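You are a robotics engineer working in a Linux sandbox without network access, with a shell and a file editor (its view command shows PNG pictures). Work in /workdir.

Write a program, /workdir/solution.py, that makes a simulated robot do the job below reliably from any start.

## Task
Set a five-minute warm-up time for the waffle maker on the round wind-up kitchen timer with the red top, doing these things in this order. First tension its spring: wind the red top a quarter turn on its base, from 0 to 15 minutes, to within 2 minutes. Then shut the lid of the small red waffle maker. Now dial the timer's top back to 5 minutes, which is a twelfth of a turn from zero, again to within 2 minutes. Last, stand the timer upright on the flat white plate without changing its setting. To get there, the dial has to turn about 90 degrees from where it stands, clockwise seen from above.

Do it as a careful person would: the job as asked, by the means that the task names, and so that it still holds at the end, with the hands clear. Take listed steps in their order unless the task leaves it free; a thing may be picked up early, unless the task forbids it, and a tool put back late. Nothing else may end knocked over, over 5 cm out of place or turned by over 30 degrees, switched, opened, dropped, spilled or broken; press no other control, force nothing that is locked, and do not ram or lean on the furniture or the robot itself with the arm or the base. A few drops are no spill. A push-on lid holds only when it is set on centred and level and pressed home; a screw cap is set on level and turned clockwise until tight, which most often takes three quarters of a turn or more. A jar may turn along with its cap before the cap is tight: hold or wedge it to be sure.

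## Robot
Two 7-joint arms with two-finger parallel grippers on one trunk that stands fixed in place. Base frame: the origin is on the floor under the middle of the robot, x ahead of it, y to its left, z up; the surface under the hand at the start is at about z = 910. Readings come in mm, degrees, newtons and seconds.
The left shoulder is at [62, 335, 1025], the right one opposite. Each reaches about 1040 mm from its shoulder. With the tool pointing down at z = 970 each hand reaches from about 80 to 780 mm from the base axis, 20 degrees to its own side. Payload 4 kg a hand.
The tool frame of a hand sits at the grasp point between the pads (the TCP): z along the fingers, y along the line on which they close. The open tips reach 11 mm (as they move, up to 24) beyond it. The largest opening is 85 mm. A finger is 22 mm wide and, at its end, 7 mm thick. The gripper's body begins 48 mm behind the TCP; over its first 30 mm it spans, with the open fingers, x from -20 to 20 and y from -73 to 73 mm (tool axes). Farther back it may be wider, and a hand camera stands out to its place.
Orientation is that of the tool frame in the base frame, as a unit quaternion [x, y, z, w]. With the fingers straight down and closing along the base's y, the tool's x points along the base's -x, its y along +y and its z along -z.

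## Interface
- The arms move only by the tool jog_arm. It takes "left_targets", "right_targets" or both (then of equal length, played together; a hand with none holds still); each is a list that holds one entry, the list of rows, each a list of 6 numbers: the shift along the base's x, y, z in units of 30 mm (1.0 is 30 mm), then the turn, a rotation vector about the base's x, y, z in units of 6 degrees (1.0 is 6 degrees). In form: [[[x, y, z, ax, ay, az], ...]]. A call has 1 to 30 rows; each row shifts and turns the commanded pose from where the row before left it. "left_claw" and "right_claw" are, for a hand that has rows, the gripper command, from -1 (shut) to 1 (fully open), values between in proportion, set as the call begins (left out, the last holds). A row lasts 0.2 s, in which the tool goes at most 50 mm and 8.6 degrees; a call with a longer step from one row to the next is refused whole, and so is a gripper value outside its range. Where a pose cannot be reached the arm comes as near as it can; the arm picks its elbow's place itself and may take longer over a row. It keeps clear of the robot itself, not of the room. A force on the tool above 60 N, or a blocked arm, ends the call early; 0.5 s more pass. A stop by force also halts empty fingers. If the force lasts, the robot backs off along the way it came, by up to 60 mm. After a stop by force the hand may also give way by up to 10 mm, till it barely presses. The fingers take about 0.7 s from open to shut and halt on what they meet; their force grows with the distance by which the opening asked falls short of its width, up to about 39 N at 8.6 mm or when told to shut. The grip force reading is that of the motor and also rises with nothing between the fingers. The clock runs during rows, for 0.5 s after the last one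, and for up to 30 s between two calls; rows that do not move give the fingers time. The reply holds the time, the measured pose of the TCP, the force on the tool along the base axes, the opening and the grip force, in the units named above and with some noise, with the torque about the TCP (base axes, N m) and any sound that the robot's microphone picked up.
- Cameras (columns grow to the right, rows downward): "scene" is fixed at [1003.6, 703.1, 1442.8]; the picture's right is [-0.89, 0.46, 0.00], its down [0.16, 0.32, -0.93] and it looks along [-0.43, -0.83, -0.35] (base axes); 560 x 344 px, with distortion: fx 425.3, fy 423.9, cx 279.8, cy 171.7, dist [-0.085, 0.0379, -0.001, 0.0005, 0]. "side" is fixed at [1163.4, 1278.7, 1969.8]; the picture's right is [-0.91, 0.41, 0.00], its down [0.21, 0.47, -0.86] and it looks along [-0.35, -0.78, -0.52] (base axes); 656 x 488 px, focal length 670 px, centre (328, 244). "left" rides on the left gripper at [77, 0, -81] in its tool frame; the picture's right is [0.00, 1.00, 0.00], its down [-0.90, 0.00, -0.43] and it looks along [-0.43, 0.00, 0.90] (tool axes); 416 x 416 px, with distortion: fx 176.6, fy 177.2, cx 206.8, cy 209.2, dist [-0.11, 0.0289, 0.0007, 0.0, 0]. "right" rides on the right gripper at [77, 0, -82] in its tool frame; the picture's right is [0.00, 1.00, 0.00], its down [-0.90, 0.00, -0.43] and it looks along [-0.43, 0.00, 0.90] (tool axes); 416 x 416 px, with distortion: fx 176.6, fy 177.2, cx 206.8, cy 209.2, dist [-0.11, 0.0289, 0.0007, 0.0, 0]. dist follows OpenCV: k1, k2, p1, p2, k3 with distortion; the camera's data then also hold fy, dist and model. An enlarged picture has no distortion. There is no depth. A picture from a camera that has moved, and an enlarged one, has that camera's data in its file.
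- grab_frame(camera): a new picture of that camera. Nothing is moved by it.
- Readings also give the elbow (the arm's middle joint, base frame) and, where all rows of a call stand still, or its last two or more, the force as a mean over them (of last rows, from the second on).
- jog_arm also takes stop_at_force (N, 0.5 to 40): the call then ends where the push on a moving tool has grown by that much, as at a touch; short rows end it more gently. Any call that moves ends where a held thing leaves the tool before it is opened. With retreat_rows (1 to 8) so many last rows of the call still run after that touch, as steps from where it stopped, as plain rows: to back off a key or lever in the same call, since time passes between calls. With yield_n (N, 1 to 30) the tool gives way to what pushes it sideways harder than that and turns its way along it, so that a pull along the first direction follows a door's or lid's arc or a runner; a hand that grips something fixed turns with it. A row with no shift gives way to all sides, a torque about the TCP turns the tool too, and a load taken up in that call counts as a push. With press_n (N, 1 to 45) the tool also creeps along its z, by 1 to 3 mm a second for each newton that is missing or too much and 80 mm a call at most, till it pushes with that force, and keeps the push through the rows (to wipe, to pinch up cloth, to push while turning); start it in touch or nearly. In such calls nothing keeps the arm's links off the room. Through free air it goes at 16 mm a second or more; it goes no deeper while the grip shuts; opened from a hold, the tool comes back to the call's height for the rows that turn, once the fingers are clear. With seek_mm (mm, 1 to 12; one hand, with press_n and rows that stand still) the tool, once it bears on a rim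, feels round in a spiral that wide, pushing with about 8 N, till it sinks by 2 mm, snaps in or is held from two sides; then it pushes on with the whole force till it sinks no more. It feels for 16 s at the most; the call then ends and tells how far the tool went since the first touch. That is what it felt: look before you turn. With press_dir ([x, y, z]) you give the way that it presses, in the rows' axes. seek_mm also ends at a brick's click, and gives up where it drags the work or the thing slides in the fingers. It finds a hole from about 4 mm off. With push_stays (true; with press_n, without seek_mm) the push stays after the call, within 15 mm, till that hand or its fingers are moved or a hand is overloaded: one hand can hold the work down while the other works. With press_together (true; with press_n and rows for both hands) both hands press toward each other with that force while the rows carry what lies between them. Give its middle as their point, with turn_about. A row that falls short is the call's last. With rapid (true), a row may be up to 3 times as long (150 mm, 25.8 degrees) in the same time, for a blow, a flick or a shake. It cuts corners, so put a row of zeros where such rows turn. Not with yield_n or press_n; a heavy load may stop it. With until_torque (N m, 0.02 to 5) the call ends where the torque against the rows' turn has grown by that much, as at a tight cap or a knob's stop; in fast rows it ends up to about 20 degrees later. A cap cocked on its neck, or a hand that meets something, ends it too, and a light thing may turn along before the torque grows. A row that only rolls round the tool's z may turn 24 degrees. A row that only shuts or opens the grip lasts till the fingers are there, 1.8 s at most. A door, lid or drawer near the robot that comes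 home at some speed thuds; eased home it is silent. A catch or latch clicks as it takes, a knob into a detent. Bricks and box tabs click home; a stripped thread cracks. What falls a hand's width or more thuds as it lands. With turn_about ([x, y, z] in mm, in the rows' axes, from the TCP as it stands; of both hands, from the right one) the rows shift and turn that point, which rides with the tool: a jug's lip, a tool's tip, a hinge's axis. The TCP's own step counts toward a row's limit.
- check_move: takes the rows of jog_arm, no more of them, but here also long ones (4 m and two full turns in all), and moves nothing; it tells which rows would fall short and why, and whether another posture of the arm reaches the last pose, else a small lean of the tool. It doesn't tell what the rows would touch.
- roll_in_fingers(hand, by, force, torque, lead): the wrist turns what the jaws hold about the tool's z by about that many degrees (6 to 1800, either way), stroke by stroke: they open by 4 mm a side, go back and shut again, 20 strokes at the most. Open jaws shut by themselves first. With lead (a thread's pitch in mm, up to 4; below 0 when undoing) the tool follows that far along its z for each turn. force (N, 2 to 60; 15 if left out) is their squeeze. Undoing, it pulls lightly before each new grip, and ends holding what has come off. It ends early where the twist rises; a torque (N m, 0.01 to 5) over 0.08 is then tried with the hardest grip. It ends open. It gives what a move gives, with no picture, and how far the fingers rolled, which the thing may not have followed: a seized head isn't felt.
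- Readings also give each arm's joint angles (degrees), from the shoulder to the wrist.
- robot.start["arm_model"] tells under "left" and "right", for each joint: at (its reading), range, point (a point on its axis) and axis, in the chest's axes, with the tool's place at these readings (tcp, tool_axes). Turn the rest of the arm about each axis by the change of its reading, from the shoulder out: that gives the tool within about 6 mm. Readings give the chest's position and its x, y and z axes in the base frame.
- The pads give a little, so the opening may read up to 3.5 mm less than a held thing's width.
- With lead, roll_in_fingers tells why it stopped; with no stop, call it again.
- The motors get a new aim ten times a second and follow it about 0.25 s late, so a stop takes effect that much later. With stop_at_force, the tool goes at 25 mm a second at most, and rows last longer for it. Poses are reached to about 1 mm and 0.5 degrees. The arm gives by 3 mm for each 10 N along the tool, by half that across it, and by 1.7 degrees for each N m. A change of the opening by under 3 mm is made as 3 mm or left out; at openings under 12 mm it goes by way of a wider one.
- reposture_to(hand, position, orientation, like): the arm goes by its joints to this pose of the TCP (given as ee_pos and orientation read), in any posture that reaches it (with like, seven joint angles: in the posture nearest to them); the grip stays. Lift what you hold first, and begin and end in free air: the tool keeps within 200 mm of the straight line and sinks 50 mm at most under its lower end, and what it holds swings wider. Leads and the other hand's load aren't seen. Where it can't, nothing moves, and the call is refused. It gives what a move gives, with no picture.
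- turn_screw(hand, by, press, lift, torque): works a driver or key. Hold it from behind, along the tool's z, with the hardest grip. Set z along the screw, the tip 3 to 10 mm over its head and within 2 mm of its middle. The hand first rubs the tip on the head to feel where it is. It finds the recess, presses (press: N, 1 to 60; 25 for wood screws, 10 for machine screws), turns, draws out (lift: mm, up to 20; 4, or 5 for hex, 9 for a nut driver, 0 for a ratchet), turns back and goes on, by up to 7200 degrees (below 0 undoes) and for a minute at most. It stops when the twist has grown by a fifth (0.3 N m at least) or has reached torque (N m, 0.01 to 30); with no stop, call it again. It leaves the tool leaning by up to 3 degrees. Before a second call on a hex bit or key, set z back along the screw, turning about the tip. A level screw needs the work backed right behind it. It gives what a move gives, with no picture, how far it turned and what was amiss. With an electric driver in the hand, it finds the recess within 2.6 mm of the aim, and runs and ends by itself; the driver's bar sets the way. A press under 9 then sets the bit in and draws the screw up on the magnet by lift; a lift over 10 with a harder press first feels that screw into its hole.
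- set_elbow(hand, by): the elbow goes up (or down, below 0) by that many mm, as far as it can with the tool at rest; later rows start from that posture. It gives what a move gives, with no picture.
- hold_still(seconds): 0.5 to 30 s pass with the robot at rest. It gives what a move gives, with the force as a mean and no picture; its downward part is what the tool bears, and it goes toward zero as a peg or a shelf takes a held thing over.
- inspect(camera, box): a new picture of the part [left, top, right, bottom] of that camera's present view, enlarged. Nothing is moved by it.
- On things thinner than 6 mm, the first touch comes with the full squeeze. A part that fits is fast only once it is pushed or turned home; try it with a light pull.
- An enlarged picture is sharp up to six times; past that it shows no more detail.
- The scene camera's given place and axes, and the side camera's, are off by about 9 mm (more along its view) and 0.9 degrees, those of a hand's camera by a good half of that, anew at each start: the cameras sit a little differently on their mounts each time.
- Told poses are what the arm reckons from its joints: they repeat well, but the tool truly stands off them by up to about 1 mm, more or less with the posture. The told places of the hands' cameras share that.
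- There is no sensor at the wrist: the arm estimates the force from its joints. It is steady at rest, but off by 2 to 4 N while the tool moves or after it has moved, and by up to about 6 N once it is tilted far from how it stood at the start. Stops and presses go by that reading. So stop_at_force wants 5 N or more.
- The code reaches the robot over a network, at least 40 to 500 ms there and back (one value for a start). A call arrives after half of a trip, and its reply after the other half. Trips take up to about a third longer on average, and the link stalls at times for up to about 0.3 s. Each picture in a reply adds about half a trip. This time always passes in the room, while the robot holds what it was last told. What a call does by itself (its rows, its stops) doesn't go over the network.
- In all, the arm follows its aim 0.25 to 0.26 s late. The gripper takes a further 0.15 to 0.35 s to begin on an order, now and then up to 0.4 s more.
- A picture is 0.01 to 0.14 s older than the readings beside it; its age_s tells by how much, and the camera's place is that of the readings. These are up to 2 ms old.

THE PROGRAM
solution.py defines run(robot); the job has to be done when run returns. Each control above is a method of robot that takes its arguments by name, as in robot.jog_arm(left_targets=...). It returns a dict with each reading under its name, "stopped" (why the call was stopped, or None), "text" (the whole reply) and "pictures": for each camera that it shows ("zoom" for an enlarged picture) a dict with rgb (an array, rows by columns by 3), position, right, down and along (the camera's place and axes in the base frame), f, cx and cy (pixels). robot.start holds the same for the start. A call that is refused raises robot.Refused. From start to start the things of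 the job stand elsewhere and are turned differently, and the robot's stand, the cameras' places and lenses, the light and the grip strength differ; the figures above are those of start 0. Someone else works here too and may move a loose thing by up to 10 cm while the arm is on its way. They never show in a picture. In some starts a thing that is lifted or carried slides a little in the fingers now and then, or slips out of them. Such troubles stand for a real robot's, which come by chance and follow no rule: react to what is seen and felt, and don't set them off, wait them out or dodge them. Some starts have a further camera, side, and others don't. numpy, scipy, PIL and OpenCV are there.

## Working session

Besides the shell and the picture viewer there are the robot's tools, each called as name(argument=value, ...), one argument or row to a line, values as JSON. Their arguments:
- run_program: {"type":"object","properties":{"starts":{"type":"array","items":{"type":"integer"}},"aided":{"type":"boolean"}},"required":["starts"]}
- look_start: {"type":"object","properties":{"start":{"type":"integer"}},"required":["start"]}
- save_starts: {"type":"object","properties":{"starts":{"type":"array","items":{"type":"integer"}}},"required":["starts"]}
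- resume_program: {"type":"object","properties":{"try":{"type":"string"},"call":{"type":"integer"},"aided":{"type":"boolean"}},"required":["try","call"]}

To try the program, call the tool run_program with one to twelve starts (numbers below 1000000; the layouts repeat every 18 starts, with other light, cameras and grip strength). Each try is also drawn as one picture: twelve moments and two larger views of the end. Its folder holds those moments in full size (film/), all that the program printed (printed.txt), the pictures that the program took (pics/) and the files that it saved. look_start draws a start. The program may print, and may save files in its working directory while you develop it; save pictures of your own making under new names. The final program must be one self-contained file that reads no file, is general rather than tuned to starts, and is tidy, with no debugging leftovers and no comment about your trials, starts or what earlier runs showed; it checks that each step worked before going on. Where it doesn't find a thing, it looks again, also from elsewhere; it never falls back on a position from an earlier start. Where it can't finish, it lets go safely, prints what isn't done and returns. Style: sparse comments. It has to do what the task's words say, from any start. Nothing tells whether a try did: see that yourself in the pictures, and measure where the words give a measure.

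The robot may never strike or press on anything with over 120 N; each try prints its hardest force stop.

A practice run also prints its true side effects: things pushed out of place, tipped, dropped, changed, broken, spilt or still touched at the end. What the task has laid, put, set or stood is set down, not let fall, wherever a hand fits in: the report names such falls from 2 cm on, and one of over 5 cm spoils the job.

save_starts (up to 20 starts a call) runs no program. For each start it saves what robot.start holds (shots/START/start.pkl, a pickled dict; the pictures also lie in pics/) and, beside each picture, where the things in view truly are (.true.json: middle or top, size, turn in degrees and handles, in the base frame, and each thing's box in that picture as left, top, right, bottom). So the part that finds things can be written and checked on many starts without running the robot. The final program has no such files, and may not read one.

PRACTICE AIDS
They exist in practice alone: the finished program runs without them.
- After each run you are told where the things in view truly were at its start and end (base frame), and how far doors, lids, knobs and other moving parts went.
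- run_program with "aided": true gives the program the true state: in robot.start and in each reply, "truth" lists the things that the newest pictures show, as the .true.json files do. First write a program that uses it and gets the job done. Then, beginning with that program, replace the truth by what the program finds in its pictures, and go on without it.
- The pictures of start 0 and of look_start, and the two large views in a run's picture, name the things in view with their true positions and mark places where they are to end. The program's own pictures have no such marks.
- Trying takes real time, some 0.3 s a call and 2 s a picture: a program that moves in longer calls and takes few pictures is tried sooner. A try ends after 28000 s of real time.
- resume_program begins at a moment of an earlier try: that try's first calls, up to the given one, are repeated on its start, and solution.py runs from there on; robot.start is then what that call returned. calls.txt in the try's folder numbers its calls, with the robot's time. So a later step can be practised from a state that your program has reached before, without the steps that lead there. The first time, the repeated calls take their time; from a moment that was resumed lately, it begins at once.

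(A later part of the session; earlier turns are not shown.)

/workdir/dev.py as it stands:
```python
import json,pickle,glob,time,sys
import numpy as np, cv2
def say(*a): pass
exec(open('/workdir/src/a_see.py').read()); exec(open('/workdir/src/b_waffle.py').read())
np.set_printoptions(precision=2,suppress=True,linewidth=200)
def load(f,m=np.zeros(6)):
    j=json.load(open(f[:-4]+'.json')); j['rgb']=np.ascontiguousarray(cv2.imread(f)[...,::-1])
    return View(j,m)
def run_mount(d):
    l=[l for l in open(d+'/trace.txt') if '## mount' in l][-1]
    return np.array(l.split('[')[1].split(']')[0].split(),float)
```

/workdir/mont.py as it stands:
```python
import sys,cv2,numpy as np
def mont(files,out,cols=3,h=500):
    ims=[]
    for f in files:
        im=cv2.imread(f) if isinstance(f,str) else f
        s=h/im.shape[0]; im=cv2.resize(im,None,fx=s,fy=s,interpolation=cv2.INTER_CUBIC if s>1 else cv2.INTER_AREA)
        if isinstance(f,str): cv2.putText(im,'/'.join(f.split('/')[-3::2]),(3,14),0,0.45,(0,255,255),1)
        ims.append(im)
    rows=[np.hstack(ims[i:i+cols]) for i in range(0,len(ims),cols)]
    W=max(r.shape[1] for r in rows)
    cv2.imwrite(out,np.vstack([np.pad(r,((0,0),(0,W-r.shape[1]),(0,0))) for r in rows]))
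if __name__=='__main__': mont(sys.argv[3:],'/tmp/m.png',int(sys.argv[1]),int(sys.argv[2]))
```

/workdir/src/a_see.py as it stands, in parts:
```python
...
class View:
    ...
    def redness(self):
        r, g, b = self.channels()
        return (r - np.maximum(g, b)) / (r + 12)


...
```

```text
Done: the lid is shut and the timer stands on the plate at 5.3 minutes.

start 207: the program ran to its end; ended at 228 s after 150 calls; force stops 0; side effects: none; picture: runs/016_start207/film.png
truly, at the start (base frame, mm): dial middle [341.0, -377.0, 958.0], turned to 0.0 degrees (shut 0.0, open 355.0); waffle maker lid middle [901.0, -85.0, 1036.0], turned to 114.0 degrees (shut 0.0, open 114.0); kitchen timer middle [341.0, -377.0, 927.0], turned -11.0 degrees; side plate middle [285.0, 198.0, 920.0], turned -89.0 degrees; cereal bowl middle [515.0, 227.0, 962.0], turned -90.0 degrees; cinnamon shaker flap middle [670.0, -35.0, 1073.0], turned to 88.0 degrees (shut 0.0, open 110.0); sweetener bottle cap middle [468.0, -165.0, 917.0], turned -90.0 degrees; teaspoon measure middle [545.0, -13.0, 935.0], turned 166.0 degrees; cinnamon shaker cap middle [670.0, -36.0, 1047.0], turned -124.0 degrees; half teaspoon measure middle [570.0, 7.0, 933.0], turned 160.0 degrees; amber sweetener bottle middle [599.0, -57.0, 976.0], turned -90.0 degrees; blender button middle [525.0, -382.0, 969.0], slid to -0.0 (shut 0.0, open 3.0); tablespoon measure middle [581.0, 35.0, 938.0], turned 173.0 degrees; mixing beaker middle [685.0, 99.0, 1023.0], turned 84.0 degrees; cinnamon shaker middle [670.0, -36.0, 990.0], turned -124.0 degrees; cream cheese slice middle [699.0, 97.0, 989.0]
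truly, at the end (base frame, mm): dial middle [287.0, 200.0, 964.0], turned to 30.2 degrees (shut 0.0, open 355.0); waffle maker lid middle [855.0, 9.0, 1002.0], turned to -0.0 degrees (shut 0.0, open 114.0); kitchen timer middle [287.0, 200.0, 933.0], turned -12.0 degrees; side plate middle [285.0, 198.0, 920.0], turned -89.0 degrees; cereal bowl middle [515.0, 227.0, 962.0], turned -90.0 degrees; teaspoon measure middle [545.0, -13.0, 935.0], turned 166.0 degrees; half teaspoon measure middle [570.0, 7.0, 933.0], turned 160.0 degrees; tablespoon measure middle [581.0, 35.0, 938.0], turned 173.0 degrees; amber sweetener bottle middle [599.0, -57.0, 976.0], turned -90.0 degrees; cinnamon shaker flap middle [670.0, -35.0, 1073.0], turned to 88.0 degrees (shut 0.0, open 110.0); mixing beaker middle [685.0, 99.0, 1023.0], turned 84.0 degrees; cinnamon shaker cap middle [670.0, -36.0, 1047.0], turned -124.0 degrees; sweetener bottle cap middle [468.0, -165.0, 917.0], turned -90.0 degrees
truly, parts that move: dial turns from 0 (shut) to 355 (open) degrees: 0 at the start, 0 to 95.3 on the way, 30.2 at the end; waffle maker lid turns from 0 (shut) to 114 (open) degrees: 114 at the start, -0 to 114 on the way, -0 at the end; cinnamon shaker flap turns from 0 (shut) to 110 (open) degrees: 88 at the start, 88 to 88 on the way, 88 at the end; blender button slides from 0 (shut) to 3 (open) mm: -0 at the start, -0 to -0 on the way, -0 at the end; left gadget drawer slides from 0 (shut) to 360 (open) mm: 0 at the start, 0 to 0 on the way, 0 at the end; cutlery drawer slides from 0 (shut) to 360 (open) mm: 0 at the start, 0 to 0 on the way, 0 at the end; salt mill button slides from 0 (shut) to 3 (open) mm: -0 at the start, -0 to -0 on the way, -0 at the end; pepper mill button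 slides from 0 (shut) to 3 (open) mm: -0 at the start, -0 to -0 on the way, -0 at the end
Done: the lid is shut and the timer stands on the plate at 5.0 minutes.

start 208: the program ran to its end; ended at 97 s after 85 calls; force stops 0; side effects: none; picture: runs/016_start208/film.png
truly, at the start (base frame, mm): dial middle [415.0, -26.0, 958.0], turned to 0.0 degrees (shut 0.0, open 355.0); waffle maker lid middle [901.0, -85.0, 1036.0], turned to 114.0 degrees (shut 0.0, open 114.0); kitchen timer middle [415.0, -26.0, 927.0], turned 67.0 degrees; side plate middle [305.0, 166.0, 920.0], turned 116.0 degrees; cereal bowl middle [515.0, 227.0, 962.0], turned -90.0 degrees; sweetener bottle cap middle [468.0, -165.0, 917.0], turned -90.0 degrees; blender button middle [525.0, -382.0, 969.0], slid to -0.0 (shut 0.0, open 3.0); amber sweetener bottle middle [599.0, -57.0, 976.0], turned -90.0 degrees; cinnamon shaker flap middle [670.0, -35.0, 1073.0], turned to 88.0 degrees (shut 0.0, open 110.0); teaspoon measure middle [545.0, -13.0, 935.0], turned 166.0 degrees; half teaspoon measure middle [570.0, 7.0, 933.0], turned 160.0 degrees; tablespoon measure middle [581.0, 35.0, 938.0], turned 173.0 degrees; cinnamon shaker cap middle [670.0, -36.0, 1047.0], turned -124.0 degrees; mixing beaker middle [685.0, 99.0, 1023.0], turned 84.0 degrees; stick blender middle [525.0, -491.0, 940.0], turned -90.0 degrees; cream cheese slice middle [699.0, 97.0, 989.0]
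truly, at the end (base frame, mm): dial middle [415.0, -26.0, 958.0], turned to 0.0 degrees (shut 0.0, open 355.0); waffle maker lid middle [901.0, -85.0, 1036.0], turned to 114.0 degrees (shut 0.0, open 114.0); kitchen timer middle [415.0, -26.0, 927.0], turned 67.0 degrees; side plate middle [305.0, 166.0, 920.0], turned 116.0 degrees; cinnamon shaker flap middle [670.0, -35.0, 1073.0], turned to 88.0 degrees (shut 0.0, open 110.0); amber sweetener bottle middle [599.0, -57.0, 976.0], turned -90.0 degrees; cinnamon shaker cap middle [670.0, -36.0, 1047.0], turned -124.0 degrees; teaspoon measure middle [545.0, -13.0, 935.0], turned 166.0 degrees; half teaspoon measure middle [570.0, 7.0, 933.0], turned 160.0 degrees; sweetener bottle cap middle [468.0, -165.0, 917.0], turned -90.0 degrees; tablespoon measure middle [581.0, 35.0, 938.0], turned 173.0 degrees; cinnamon shaker middle [670.0, -36.0, 990.0], turned -124.0 degrees; mixing beaker middle [685.0, 99.0, 1023.0], turned 84.0 degrees; cereal bowl middle [515.0, 227.0, 962.0], turned -90.0 degrees; cream cheese slice middle [699.0, 97.0, 989.0]; cream cheese lump middle [684.0, 95.0, 958.0]
truly, parts that move: dial turns from 0 (shut) to 355 (open) degrees: 0 at the start, 0 to 0 on the way, 0 at the end; waffle maker lid turns from 0 (shut) to 114 (open) degrees: 114 at the start, 114 to 114 on the way, 114 at the end; blender button slides from 0 (shut) to 3 (open) mm: -0 at the start, -0 to -0 on the way, -0 at the end; cinnamon shaker flap turns from 0 (shut) to 110 (open) degrees: 88 at the start, 88 to 88 on the way, 88 at the end; cutlery drawer slides from 0 (shut) to 360 (open) mm: 0 at the start, 0 to 0 on the way, 0 at the end
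Stopped because the timer could not be gripped. Not done: wind the timer to 15 minutes; shut the waffle maker's lid; dial the timer back to 5 minutes; stand the timer on the plate.

start 209: the program ran to its end; ended at 236 s after 151 calls; force stops 0; side effects: none; picture: runs/016_start209/film.png
truly, at the start (base frame, mm): dial middle [322.0, -208.0, 958.0], turned to 0.0 degrees (shut 0.0, open 355.0); waffle maker lid middle [901.0, -135.0, 1036.0], turned to 114.0 degrees (shut 0.0, open 114.0); kitchen timer middle [322.0, -208.0, 927.0], turned 110.0 degrees; side plate middle [343.0, -65.0, 920.0], turned -94.0 degrees; sweetener bottle cap middle [468.0, -215.0, 917.0], turned -90.0 degrees; blender button middle [525.0, -432.0, 969.0], slid to -0.0 (shut 0.0, open 3.0); cereal bowl middle [515.0, 177.0, 962.0], turned -90.0 degrees; cinnamon shaker flap middle [670.0, -85.0, 1073.0], turned to 88.0 degrees (shut 0.0, open 110.0); stick blender middle [525.0, -541.0, 940.0], turned -90.0 degrees; teaspoon measure middle [545.0, -63.0, 935.0], turned 166.0 degrees; cinnamon shaker cap middle [670.0, -86.0, 1047.0], turned -124.0 degrees; half teaspoon measure middle [570.0, -43.0, 933.0], turned 160.0 degrees; tablespoon measure middle [581.0, -15.0, 938.0], turned 173.0 degrees; amber sweetener bottle middle [599.0, -107.0, 976.0], turned -90.0 degrees; mixing beaker middle [685.0, 49.0, 1023.0], turned 84.0 degrees; berry cup middle [653.0, -255.0, 938.0], turned -90.0 degrees
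truly, at the end (base frame, mm): dial middle [346.0, -64.0, 964.0], turned to 30.0 degrees (shut 0.0, open 355.0); waffle maker lid middle [855.0, -40.0, 1002.0], turned to -0.0 degrees (shut 0.0, open 114.0); kitchen timer middle [346.0, -64.0, 933.0], turned 110.0 degrees; side plate middle [343.0, -65.0, 920.0], turned -94.0 degrees; cinnamon shaker flap middle [670.0, -85.0, 1073.0], turned to 88.0 degrees (shut 0.0, open 110.0); teaspoon measure middle [545.0, -63.0, 935.0], turned 166.0 degrees; amber sweetener bottle middle [599.0, -107.0, 976.0], turned -90.0 degrees; cinnamon shaker cap middle [670.0, -86.0, 1047.0], turned -124.0 degrees; half teaspoon measure middle [570.0, -43.0, 933.0], turned 160.0 degrees; tablespoon measure middle [581.0, -15.0, 938.0], turned 173.0 degrees; sweetener bottle cap middle [468.0, -215.0, 917.0], turned -90.0 degrees; cereal bowl middle [515.0, 177.0, 962.0], turned -90.0 degrees; cinnamon shaker middle [670.0, -86.0, 990.0], turned -124.0 degrees; mixing beaker middle [685.0, 49.0, 1023.0], turned 84.0 degrees; cream cheese slice middle [699.0, 47.0, 989.0]; cream cheese lump middle [684.0, 45.0, 958.0]
truly, parts that move: dial turns from 0 (shut) to 355 (open) degrees: 0 at the start, 0 to 95.3 on the way, 30 at the end; waffle maker lid turns from 0 (shut) to 114 (open) degrees: 114 at the start, -0 to 114 on the way, -0 at the end; blender button slides from 0 (shut) to 3 (open) mm: -0 at the start, -0 to -0 on the way, -0 at the end; cinnamon shaker flap turns from 0 (shut) to 110 (open) degrees: 88 at the start, 88 to 88 on the way, 88 at the end; salt mill button slides from 0 (shut) to 3 (open) mm: -0 at the start, -0 to -0 on the way, -0 at the end; pepper mill button slides from 0 (shut) to 3 (open) mm: -0 at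 the start, -0 to -0 on the way, -0 at the end; waffle maker dial turns from 0 (shut) to 90 (open) degrees: 0 at the start, 0 to 0 on the way, 0 at the end; mint box lid turns from 0 (shut) to 100 (open) degrees: -0 at the start, -0 to -0 on the way, -0 at the end
Done: the lid is shut and the timer stands on the plate at 5.1 minutes.

start 210: the program ran to its end; ended at 197 s after 150 calls; force stops 0; side effects: none; picture: runs/016_start210/film.png
truly, at the start (base frame, mm): dial middle [426.0, -231.0, 958.0], turned to 0.0 degrees (shut 0.0, open 355.0); waffle maker lid middle [951.0, -85.0, 1036.0], turned to 114.0 degrees (shut 0.0, open 114.0); kitchen timer middle [426.0, -231.0, 927.0], turned 103.0 degrees; side plate middle [355.0, 193.0, 920.0], turned 47.0 degrees; cereal bowl middle [565.0, 227.0, 962.0], turned -90.0 degrees; sweetener bottle cap middle [518.0, -165.0, 917.0], turned -90.0 degrees; blender button middle [575.0, -382.0, 969.0], slid to -0.0 (shut 0.0, open 3.0); amber sweetener bottle middle [649.0, -57.0, 976.0], turned -90.0 degrees; teaspoon measure middle [595.0, -13.0, 935.0], turned 166.0 degrees; half teaspoon measure middle [620.0, 7.0, 933.0], turned 160.0 degrees; cinnamon shaker flap middle [720.0, -35.0, 1073.0], turned to 88.0 degrees (shut 0.0, open 110.0); tablespoon measure middle [631.0, 35.0, 938.0], turned 173.0 degrees; cinnamon shaker cap middle [720.0, -36.0, 1047.0], turned -124.0 degrees; stick blender middle [575.0, -491.0, 940.0], turned -90.0 degrees
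truly, at the end (base frame, mm): dial middle [355.0, 195.0, 964.0], turned to 31.5 degrees (shut 0.0, open 355.0); waffle maker lid middle [905.0, 9.0, 1002.0], turned to -0.0 degrees (shut 0.0, open 114.0); kitchen timer middle [355.0, 195.0, 933.0], turned 102.0 degrees; side plate middle [355.0, 193.0, 920.0], turned 47.0 degrees; cereal bowl middle [565.0, 227.0, 962.0], turned -90.0 degrees; tablespoon measure middle [631.0, 35.0, 938.0], turned 173.0 degrees; half teaspoon measure middle [620.0, 7.0, 933.0], turned 160.0 degrees; teaspoon measure middle [595.0, -13.0, 935.0], turned 166.0 degrees; mixing beaker middle [735.0, 99.0, 1023.0], turned 84.0 degrees; cream cheese lump middle [734.0, 95.0, 958.0]; cream cheese slice middle [749.0, 97.0, 989.0]; amber sweetener bottle middle [649.0, -57.0, 976.0], turned -90.0 degrees; cutlery drawer middle [446.0, 15.0, 758.0], slid to 0.0 (shut 0.0, open 360.0); cinnamon shaker flap middle [720.0, -35.0, 1073.0], turned to 88.0 degrees (shut 0.0, open 110.0); cinnamon shaker cap middle [720.0, -36.0, 1047.0], turned -124.0 degrees; cinnamon shaker middle [720.0, -36.0, 990.0], turned -124.0 degrees
truly, parts that move: dial turns from 0 (shut) to 355 (open) degrees: 0 at the start, 0 to 95.7 on the way, 31.5 at the end; waffle maker lid turns from 0 (shut) to 114 (open) degrees: 114 at the start, -0 to 114 on the way, -0 at the end; blender button slides from 0 (shut) to 3 (open) mm: -0 at the start, -0 to -0 on the way, -0 at the end; cinnamon shaker flap turns from 0 (shut) to 110 (open) degrees: 88 at the start, 88 to 88 on the way, 88 at the end; cutlery drawer slides from 0 (shut) to 360 (open) mm: 0 at the start, 0 to 0 on the way, 0 at the end; left gadget drawer slides from 0 (shut) to 360 (open) mm: 0 at the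 start, 0 to 0 on the way, 0 at the end; salt mill button slides from 0 (shut) to 3 (open) mm: -0 at the start, -0 to -0 on the way, -0 at the end; pepper mill button slides from 0 (shut) to 3 (open) mm: -0 at the start, -0 to -0 on the way, -0 at the end
Done: the lid is shut and the timer stands on the plate at 5.3 minutes.

start 211: the program ran to its end; ended at 387 s after 214 calls; force stops 0; side effects: none; picture: runs/016_start211/film.png
truly, at the start (base frame, mm): dial middle [369.0, -281.0, 958.0], turned to 0.0 degrees (shut 0.0, open 355.0); waffle maker lid middle [901.0, -35.0, 1036.0], turned to 114.0 degrees (shut 0.0, open 114.0); kitchen timer middle [369.0, -281.0, 927.0], turned -130.0 degrees; side plate middle [279.0, 100.0, 920.0], turned -39.0 degrees; sweetener bottle cap middle [468.0, -115.0, 917.0], turned -90.0 degrees; cinnamon shaker flap middle [670.0, 15.0, 1073.0], turned to 88.0 degrees (shut 0.0, open 110.0); teaspoon measure middle [545.0, 37.0, 935.0], turned 166.0 degrees; blender button middle [525.0, -332.0, 969.0], slid to -0.0 (shut 0.0, open 3.0); amber sweetener bottle middle [599.0, -7.0, 976.0], turned -90.0 degrees; cinnamon shaker cap middle [671.0, 14.0, 1047.0], turned -124.0 degrees; half teaspoon measure middle [570.0, 57.0, 933.0], turned 160.0 degrees; cereal bowl middle [515.0, 277.0, 962.0], turned -90.0 degrees; tablespoon measure middle [581.0, 85.0, 938.0], turned 173.0 degrees; cinnamon shaker middle [671.0, 14.0, 990.0], turned -124.0 degrees; stick blender middle [525.0, -441.0, 940.0], turned -90.0 degrees; mixing beaker middle [685.0, 149.0, 1023.0], turned 84.0 degrees
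truly, at the end (base frame, mm): dial middle [280.0, 102.0, 964.0], turned to 28.9 degrees (shut 0.0, open 355.0); waffle maker lid middle [856.0, 59.0, 1002.0], turned to -0.0 degrees (shut 0.0, open 114.0); kitchen timer middle [280.0, 102.0, 933.0], turned -135.0 degrees; side plate middle [279.0, 100.0, 920.0], turned -39.0 degrees; cereal bowl middle [515.0, 277.0, 962.0], turned -90.0 degrees; teaspoon measure middle [545.0, 37.0, 935.0], turned 166.0 degrees; half teaspoon measure middle [570.0, 57.0, 933.0], turned 160.0 degrees; sweetener bottle cap middle [468.0, -115.0, 917.0], turned -90.0 degrees; tablespoon measure middle [581.0, 85.0, 938.0], turned 173.0 degrees
truly, parts that move: dial turns from 0 (shut) to 355 (open) degrees: 0 at the start, 0 to 95.7 on the way, 28.9 at the end; waffle maker lid turns from 0 (shut) to 114 (open) degrees: 114 at the start, -0 to 114 on the way, -0 at the end; cinnamon shaker flap turns from 0 (shut) to 110 (open) degrees: 88 at the start, 88 to 88 on the way, 88 at the end; blender button slides from 0 (shut) to 3 (open) mm: -0 at the start, -0 to -0 on the way, -0 at the end; salt mill button slides from 0 (shut) to 3 (open) mm: -0 at the start, -0 to -0 on the way, -0 at the end; pepper mill button slides from 0 (shut) to 3 (open) mm: -0 at the start, -0 to -0 on the way, -0 at the end; waffle maker dial turns from 0 (shut) to 90 (open) degrees: 0 at the start, 0 to 0 on the way, 0 at the end; mint box lid turns from 0 (shut) to 100 (open) degrees: -0 at the start, -0 to -0 on the way, -0 at the end
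Done: the lid is shut and the timer stands on the plate at 4.9 minutes.
```

```bash
cd /workdir; ls runs/016_start208/pics | grep png | tr '\n' ' '; tail -45 runs/016_start208/calls.txt | cut -c1-110; python - <<'EOF'
from dev import *
import mont
d='runs/016_start208'
zs=sorted(glob.glob(d+'/pics/*_zoom.png')); ims=[]
for f in zs[:4]+zs[-6:-2]:
    v=load(f); r=v.redness(); im=cv2.imread(f)
    red = cv2.morphologyEx((r > 0.33).astype(np.uint8), cv2.MORPH_OPEN, np.ones((7, 7), np.uint8))
    b,_=cv2.findContours(red, cv2.RETR_EXTERNAL, cv2.CHAIN_APPROX_NONE); cv2.drawContours(im,b,-1,(0,255,0),2)
    ims.append(im)
mont.mont(ims,'/tmp/m.png',4,350)
EOF
```

```text
000_left.png 000_right.png 000_scene.png 000_side.png 003_right.png 007_right.png 008_zoom.png 012_right.png 013_zoom.png 018_right.png 019_zoom.png 023_right.png 024_zoom.png 027_right.png 028_zoom.png 032_right.png 033_zoom.png 039_right.png 046_right.png 047_zoom.png 052_right.png 059_right.png 060_zoom.png 066_right.png 073_right.png 074_zoom.png 079_right.png 086_right.png 087_zoom.png 094_right.png 41 49.6 s jog_arm
42 51.5 s jog_arm
43 52.6 s hold_still
44 52.8 s grab_frame
45 54.3 s jog_arm
46 55.6 s jog_arm
47 57.0 s jog_arm
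48 58.0 s jog_arm
49 59.2 s hold_still
50 59.4 s grab_frame
51 59.7 s inspect
52 61.1 s jog_arm
53 62.0 s jog_arm
54 63.9 s jog_arm
55 65.0 s hold_still
56 65.2 s grab_frame
57 66.8 s jog_arm
58 68.1 s jog_arm
59 69.4 s jog_arm
60 70.5 s jog_arm
61 71.6 s hold_still
62 71.8 s grab_frame
63 72.1 s inspect
64 73.3 s jog_arm
65 75.2 s jog_arm
66 76.3 s hold_still
67 76.5 s grab_frame
68 78.1 s jog_arm
69 79.3 s jog_arm
70 80.7 s jog_arm
71 81.8 s jog_arm
72 83.0 s hold_still
73 83.2 s grab_frame
74 83.5 s inspect
75 84.6 s jog_arm
76 85.5 s jog_arm
77 86.4 s jog_arm
78 88.3 s jog_arm
79 89.4 s hold_still
80 89.6 s grab_frame
81 91.2 s jog_arm
82 92.5 s jog_arm
83 93.8 s jog_arm
84 95.3 s jog_arm
85 96.6 s jog_arm
```

View /tmp/m.png

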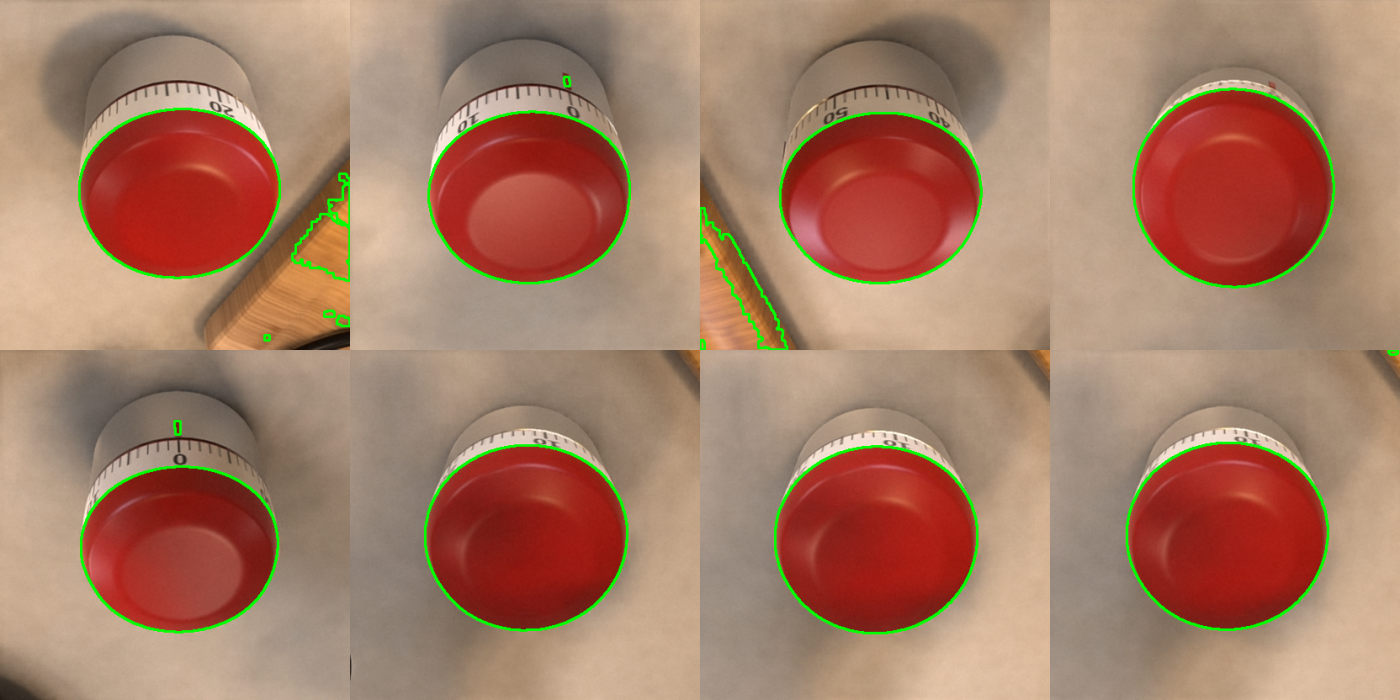

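```bash
cd /workdir; ls; wc -l src/*.py solution.py; cat src/a_see.py
```

```text
__pycache__
cal0.py
col.py
dev.py
dial0.py
dials.pkl
e1.py
e2.py
e3.py
e4.py
ed.py
final_copy.txt
lib.py
mk.sh
mkfinal.sh
mkx.sh
mont.py
mount.pkl
o0.txt
o180.txt
opt.py
opt2.py
optl.py
path.py
path2.py
path3.py
path4.py
path_core.py
pics
runs
shots
sm.py
solution.py
src
src_v1
start0
sv.sh
t2.py
t3.py
t4.py
t5.py
t6.py
t7.py
t8.py
t_see.py
t_w.py
tr.sh
truth.py
wm0.py
wm1.py
  305 src/a_see.py
  102 src/b_waffle.py
  126 src/c_arm.py
  376 src/d_job.py
   15 src/x_lid.py
   10 src/x_lid2.py
   37 src/x_rim.py
   32 src/x_rim2.py
   22 src/z_dev.py
  896 solution.py
 1921 total
"""Wind the kitchen timer, shut the waffle maker, dial back and stand the timer on the plate.

Lengths are in mm and angles in degrees, in the base frame. The right arm does the work.
"""
import cv2
import numpy as np
from scipy.optimize import least_squares, minimize
from scipy.spatial.transform import Rotation

COUNTER = 910.0
UP = np.array([0.0, 0.0, 1.0])

TIMER_RADIUS = 31.0
TIMER_TOP = ((31.0, 49.6), (30.5, 52.4), (28.3, 57.2), (19.0, 62.0))  # red part: radius, height
DEGREES_PER_MINUTE = 6.0
PLATE_RADIUS = 84.0
PLATE_RIM = 20.0


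class Trouble(Exception):
    """A step could not be done."""


# ---------------------------------------------------------------- geometry

def wrap(angle):
    return (angle + 180.0) % 360.0 - 180.0


def heading(azimuth):
    a = np.radians(azimuth)
    return np.stack([np.cos(a), np.sin(a), np.zeros_like(a)], -1)


def bearing(v):
    return np.degrees(np.arctan2(v[1], v[0]))


def apart(a, b):
    return np.hypot(a[0] - b[0], a[1] - b[1])


def turn(vector):
    return Rotation.from_rotvec(np.radians(vector)).as_matrix()


def tool(azimuth, dip=90.0, roll=0.0):
    """Tool axes for fingers that dip below a heading; pointing down, the camera lies that way."""
    z = heading(azimuth) * np.cos(np.radians(dip)) - UP * np.sin(np.radians(dip))
    y = heading(azimuth - 90.0)
    return turn(z * roll) @ np.column_stack([np.cross(y, z), y, z])


def revolve(profile, step):
    """Points on the surface that a profile of (radius, height) pairs sweeps around z."""
    ring = heading(np.arange(0.0, 360.0, step))
    return np.vstack([ring * radius + UP * height for radius, height in profile])


def ramp(x, zero, one):
    return np.clip((x - zero) / (one - zero), 0.0, 1.0)


# ---------------------------------------------------------------- pictures

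class View:
    """A picture whose camera pose is corrected by a mounting error (shift and turn)."""

    def __init__(self, picture, mount):
        self.picture = picture
        self.rgb = np.asarray(picture["rgb"])
        axes = np.column_stack([picture["right"], picture["down"], picture["along"]])
        self.eye = np.asarray(picture["position"], float) + axes @ mount[:3]
        self.axes = axes @ turn(mount[3:])
        self.focus = np.array([picture["f"], picture.get("fy") or picture["f"]])
        self.centre = np.array([picture["cx"], picture["cy"]])
        self.dist = np.zeros(5) if picture.get("dist") is None else np.array(picture["dist"], float)

    def project(self, points):
        q = (points - self.eye) @ self.axes
        depth = np.maximum(q[..., 2], 1.0)
        x, y = q[..., 0] / depth, q[..., 1] / depth
        k1, k2, p1, p2, k3 = self.dist
        r2 = x * x + y * y
        k = 1 + r2 * (k1 + r2 * (k2 + r2 * k3))
        bent = [x * k + 2 * p1 * x * y + p2 * (r2 + 2 * x * x), y * k + 2 * p2 * x * y + p1 * (r2 + 2 * y * y)]
        return np.stack(bent, -1) * self.focus + self.centre

    def on_level(self, pixel, z):
        """Where the ray through a pixel meets a height, or None."""
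        flat = ((np.asarray(pixel, float) - self.centre) / self.focus).reshape(1, 1, 2)
        ray = self.axes @ np.append(cv2.undistortPoints(flat, np.eye(3), self.dist), 1.0)
        reach = (z - self.eye[2]) / ray[2]
        return self.eye + ray * reach if reach > 0 else None

    def sample(self, image, points):
        uv = np.clip(self.project(points), -1e4, 1e4).astype(np.float32)
        return cv2.remap(image, uv[..., 0], uv[..., 1], cv2.INTER_LINEAR)

    def scale(self, point):
        """Pixels per mm at a point."""
        return self.focus[0] / max((point - self.eye) @ self.axes[:, 2], 1.0)

    def above_fingers(self):
        """A mask of the rows in which the hand itself never shows."""
        mask = np.zeros(self.rgb.shape[:2], np.float32)
        mask[:max(0, int(self.centre[1] + 0.15 * self.focus[1]))] = 1
        return mask

    def channels(self, blur=0.7):
        return cv2.split(cv2.GaussianBlur(self.rgb.astype(np.float32), (0, 0), blur))

    def redness(self):
        r, g, b = self.channels()
        return (r - np.maximum(g, b)) / (r + 12)


CELL = 2.0


def floor_plan(z):
    """A level grid over the part of the counter that a hand pointing down can work on."""
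    x, y = np.meshgrid(np.arange(100.0, 760.0, CELL), np.arange(-700.0, 500.0, CELL))
    return np.dstack([x, y, np.full_like(x, z)])


def polar_kernel(radius):
    x, y = np.meshgrid(*[np.arange(-radius, radius + 1.0, CELL)] * 2)
    return np.hypot(x, y), np.arctan2(y, x)


def mean_over(image, weights):
    return cv2.filter2D(image, -1, (weights / np.abs(weights).sum()).astype(np.float32))


# ---------------------------------------------------------------- timer

DIRECTIONS = heading(np.arange(0.0, 360.0, 10.0))[:, :2]
RED_TOP = revolve(TIMER_TOP, 4.0)


def spot_timer(view, near=None):
    """The counter's point under the red top, roughly, or None. Near a place, a part of the top will do."""
    red = (view.redness() > 0.42).astype(np.uint8)
    blobs, _ = cv2.findContours(red, cv2.RETR_EXTERNAL, cv2.CHAIN_APPROX_SIMPLE)
    cv2.drawContours(red, blobs, -1, 1, -1)
    plan = floor_plan(COUNTER + 55)
    red = view.sample(red.astype(np.float32), plan)
    r, _ = polar_kernel(50)
    match = mean_over(red, r < 29) - 2 * mean_over(red, (r > 40) & (r < 50))
    if near is not None:
        match += 0.57 * (np.linalg.norm((plan - near)[..., :2], axis=2) < 130)
    best = np.unravel_index(match.argmax(), match.shape)
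    return np.append(plan[best][:2], COUNTER) if match[best] > 0.75 else None


def top_outline(view, foot):
    """How far the red top reaches in each direction of an enlarged picture; or None."""
    red = cv2.morphologyEx((view.redness() > 0.33).astype(np.uint8), cv2.MORPH_OPEN, np.ones((7, 7), np.uint8))
    blobs, _ = cv2.findContours(red, cv2.RETR_EXTERNAL, cv2.CHAIN_APPROX_NONE)
    hulls = [cv2.convexHull(blob) for blob in blobs]
    expected = np.pi * (TIMER_RADIUS * view.scale(foot + 55 * UP)) ** 2
    hulls = [hull for hull in hulls if cv2.contourArea(hull) > 0.28 * expected]
    if not hulls:
        return None
    return (max(hulls, key=cv2.contourArea)[:, 0] @ DIRECTIONS.T).max(0) + 0.5


def outline_error(view, outline, foot, top=RED_TOP):
    return ((view.project(foot + top) @ DIRECTIONS.T).max(0) - outline) / view.scale(foot + 55 * UP)


def fit_timer(view, outline, foot):
    """The middle of the timer's foot and the misfit of an upright timer there."""
    fit = least_squares(lambda x: outline_error(view, outline, x), foot, loss="cauchy", f_scale=0.4)
    return fit.x, np.percentile(np.abs(fit.fun), 75)


def fit_lean(sightings, spot):
    """The middle of the foot and the axis of a timer that stands, leans or lies; or None."""
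    def pose(x):
        axes = turn([x[3], x[4], 0.0])
        return x[:3] - 55 * axes[:, 2], axes

    def errors(x):
        foot, axes = pose(x)
        return np.concatenate([outline_error(view, outline, foot, RED_TOP @ axes.T) for view, outline in sightings])

    guesses = [np.append(spot + 45 * UP, lean * heading(side)[:2]) for lean in (15, 80) for side in range(0, 360, 90)]
    fits = [least_squares(errors, x, loss="soft_l1", f_scale=0.3, max_nfev=40) for x in guesses]
    for fit in sorted(fits, key=lambda fit: fit.cost):
        foot, axes = pose(fit.x)
        rests = -5 < foot[2] - TIMER_RADIUS * np.hypot(*axes[:2, 2]) - COUNTER < PLATE_RIM + 5
        in_sight = all((view.eye - fit.x[:3]) @ axes[:, 2] > 0 for view, _ in sightings)
        if rests and in_sight and np.percentile(np.abs(fit.fun), 75) < 0.6:
            return foot, axes[:, 2]
    return None


def fit_mount(sightings, foot):
    """The camera's mounting error from outlines of the timer, and the worst picture's misfit."""
    def errors(x):
        misfits = [outline_error(View(view.picture, x[:6]), outline, np.append(x[6:], COUNTER))
                   for view, outline in sightings]
        return np.concatenate(misfits + [0.2 * x[:6] / [4, 4, 8, 0.6, 0.6, 0.6]])

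    fit = least_squares(errors, np.append(np.zeros(6), foot[:2]), loss="soft_l1", f_scale=0.3)
    misfit = np.median(np.abs(fit.fun[:-6]).reshape(len(sightings), -1), axis=1).max()
    return fit.x[:6], misfit


ARC_STEP = 0.25
BAND = np.arange(49.4, 36.0, -0.2)  # heights of the printed band's rows


def dial_print():
    """The ink on the unrolled band, from its zero counter-clockwise."""
    ink = np.zeros((len(BAND), round(360 / ARC_STEP)), np.float32)

    def put(patch, middle, width, low, high):
        rows = np.flatnonzero((BAND > low) & (BAND < high))
        columns = np.arange(round((middle - width / 2) / ARC_STEP), round((middle + width / 2) / ARC_STEP) + 1)
        ink[np.ix_(rows, columns)] = cv2.resize(patch, (len(columns), len(rows)), interpolation=cv2.INTER_AREA)

    for minute in range(60):
        darkness, high = (0.5, 41.0) if minute % 5 else (0.9, 42.6)
        put(np.full((1, 1), darkness), minute * DEGREES_PER_MINUTE, 1.0, 36, high)
    for minute in (0, 10, 20, 40, 50):
        for i, digit in enumerate(str(minute)):
            font = cv2.FONT_HERSHEY_COMPLEX if digit == "1" else cv2.FONT_HERSHEY_SIMPLEX
            glyph = cv2.putText(np.zeros((90, 90), np.uint8), digit, (10, 75), font, 2.5, 1, 8)
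            x, y, w, h = cv2.boundingRect(glyph)
            middle = minute * DEGREES_PER_MINUTE + 7.7 * (i - (len(str(minute)) - 1) / 2)
            put(glyph[y:y + h, x:x + w].astype(np.float32), middle, 6.5, 43.5, 49.0)
    return cv2.GaussianBlur(ink, (0, 0), 1.5)


DIAL_PRINT = dial_print()


def unroll(view, image, foot, heights, half_arc):
    """The near side of the timer's wall, unrolled, and the azimuth of each column."""
    middle = round(bearing(view.eye - foot) / ARC_STEP)
    azimuths = ARC_STEP * (middle + np.arange(-round(half_arc / ARC_STEP), round(half_arc / ARC_STEP)))
    return view.sample(image, foot + TIMER_RADIUS * heading(azimuths) + heights[:, None, None] * UP), azimuths


def find_mark(view, foot):
    """The azimuth of the red index mark on the base, or None."""
    strip, azimuths = unroll(view, view.redness(), foot, np.arange(24.5, 31.5, 0.25), 62)
    profile = cv2.GaussianBlur(np.median(strip, axis=0), (0, 0), 3).ravel()
    profile -= np.median(profile)
    strong = profile > profile.max() / 2
    if profile.max() < 0.15 or np.ptp(azimuths[strong]) > 9:
        return None
    return wrap(azimuths[strong].mean())


def find_zero(view, foot):
    """The azimuth of the dial's zero, or None if the numerals leave doubt."""
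    heights = np.arange(BAND[0] + 2.0, BAND[-1] - 2.0, -0.2)
    strip, azimuths = unroll(view, view.channels(0.5)[1], foot, heights, 52)
    ink = 1 - strip / (cv2.blur(np.percentile(strip, 75, axis=0)[None], (41, 1)) + 5)
    ink = np.clip(ink, 0, 0.6).astype(np.float32)
    loop = np.hstack([DIAL_PRINT, DIAL_PRINT[:, :len(azimuths) - 1]])
    match = np.max([cv2.matchTemplate(loop, ink[i:i + len(BAND)], cv2.TM_CCOEFF_NORMED)[0]
                    for i in range(0, len(heights) - len(BAND) + 1, 2)], axis=0)
    zeros = azimuths[0] - ARC_STEP * np.arange(len(match))
    best = match.argmax()
    rival = match[np.abs(wrap(zeros - zeros[best])) > 4].max()
    say("zero", match[best], match[best] - rival)
    return wrap(zeros[best]) if match[best] > max(0.55, rival + 0.025) else None


# ---------------------------------------------------------------- plate

def rim_map(view):
    """For each cell of the floor plan, how sharply the edges around it form a plate's rim."""
    plan = floor_plan(COUNTER + PLATE_RIM)
    shade = cv2.GaussianBlur(np.log(view.sample(view.channels(0.6)[2], plan) + 10), (0, 0), 0.7)
    gx, gy = cv2.Sobel(shade, -1, 1, 0) / 8, cv2.Sobel(shade, -1, 0, 1) / 8
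    edges = cv2.Canny((gx * 1e4).astype(np.int16), (gy * 1e4).astype(np.int16), 60, 120, L2gradient=True) > 0
    clear = view.sample(view.above_fingers(), plan) > 0.99
    edges &= cv2.erode(clear.astype(np.uint8), np.ones((5, 5))) > 0
    slope = np.hypot(gx, gy)
    hits, seen = np.zeros((2,) + edges.shape, np.float32)
    for x, y, _ in heading(np.arange(0.0, 360.0, 5.0)):
        radial = edges & (np.abs(gx * x + gy * y) > 0.975 * slope)
        shift = np.array([[1, 0, -x * PLATE_RADIUS / CELL], [0, 1, -y * PLATE_RADIUS / CELL]])
        hits += cv2.warpAffine(cv2.dilate(radial.astype(np.float32), np.ones((3, 3))), shift, edges.shape[::-1])
        seen += cv2.warpAffine(clear.astype(np.float32), shift, edges.shape[::-1])
    share = hits / np.maximum(seen, 36)
    return cv2.GaussianBlur(share, (0, 0), 0.8) - cv2.GaussianBlur(share, (0, 0), 6)


def spot_plate(views, near=None):
    """The plate's middle, or None. The rim of a bowl is higher, and so shifts between views."""
    plan = floor_plan(COUNTER + PLATE_RIM)
    match = np.min([rim_map(view) for view in views], axis=0)
    if near is not None:
        offset = np.linalg.norm(plan - near, axis=2)
        match = match * (offset < 130) + 0.05 * (offset < 6)
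    best = np.unravel_index(match.argmax(), match.shape)
    say("plate", plan[best], match[best], match[np.linalg.norm(plan - plan[best], axis=2) > 30].max())
    return plan[best] if match[best] > (0.27 if len(views) == 1 else 0.2) else None
```

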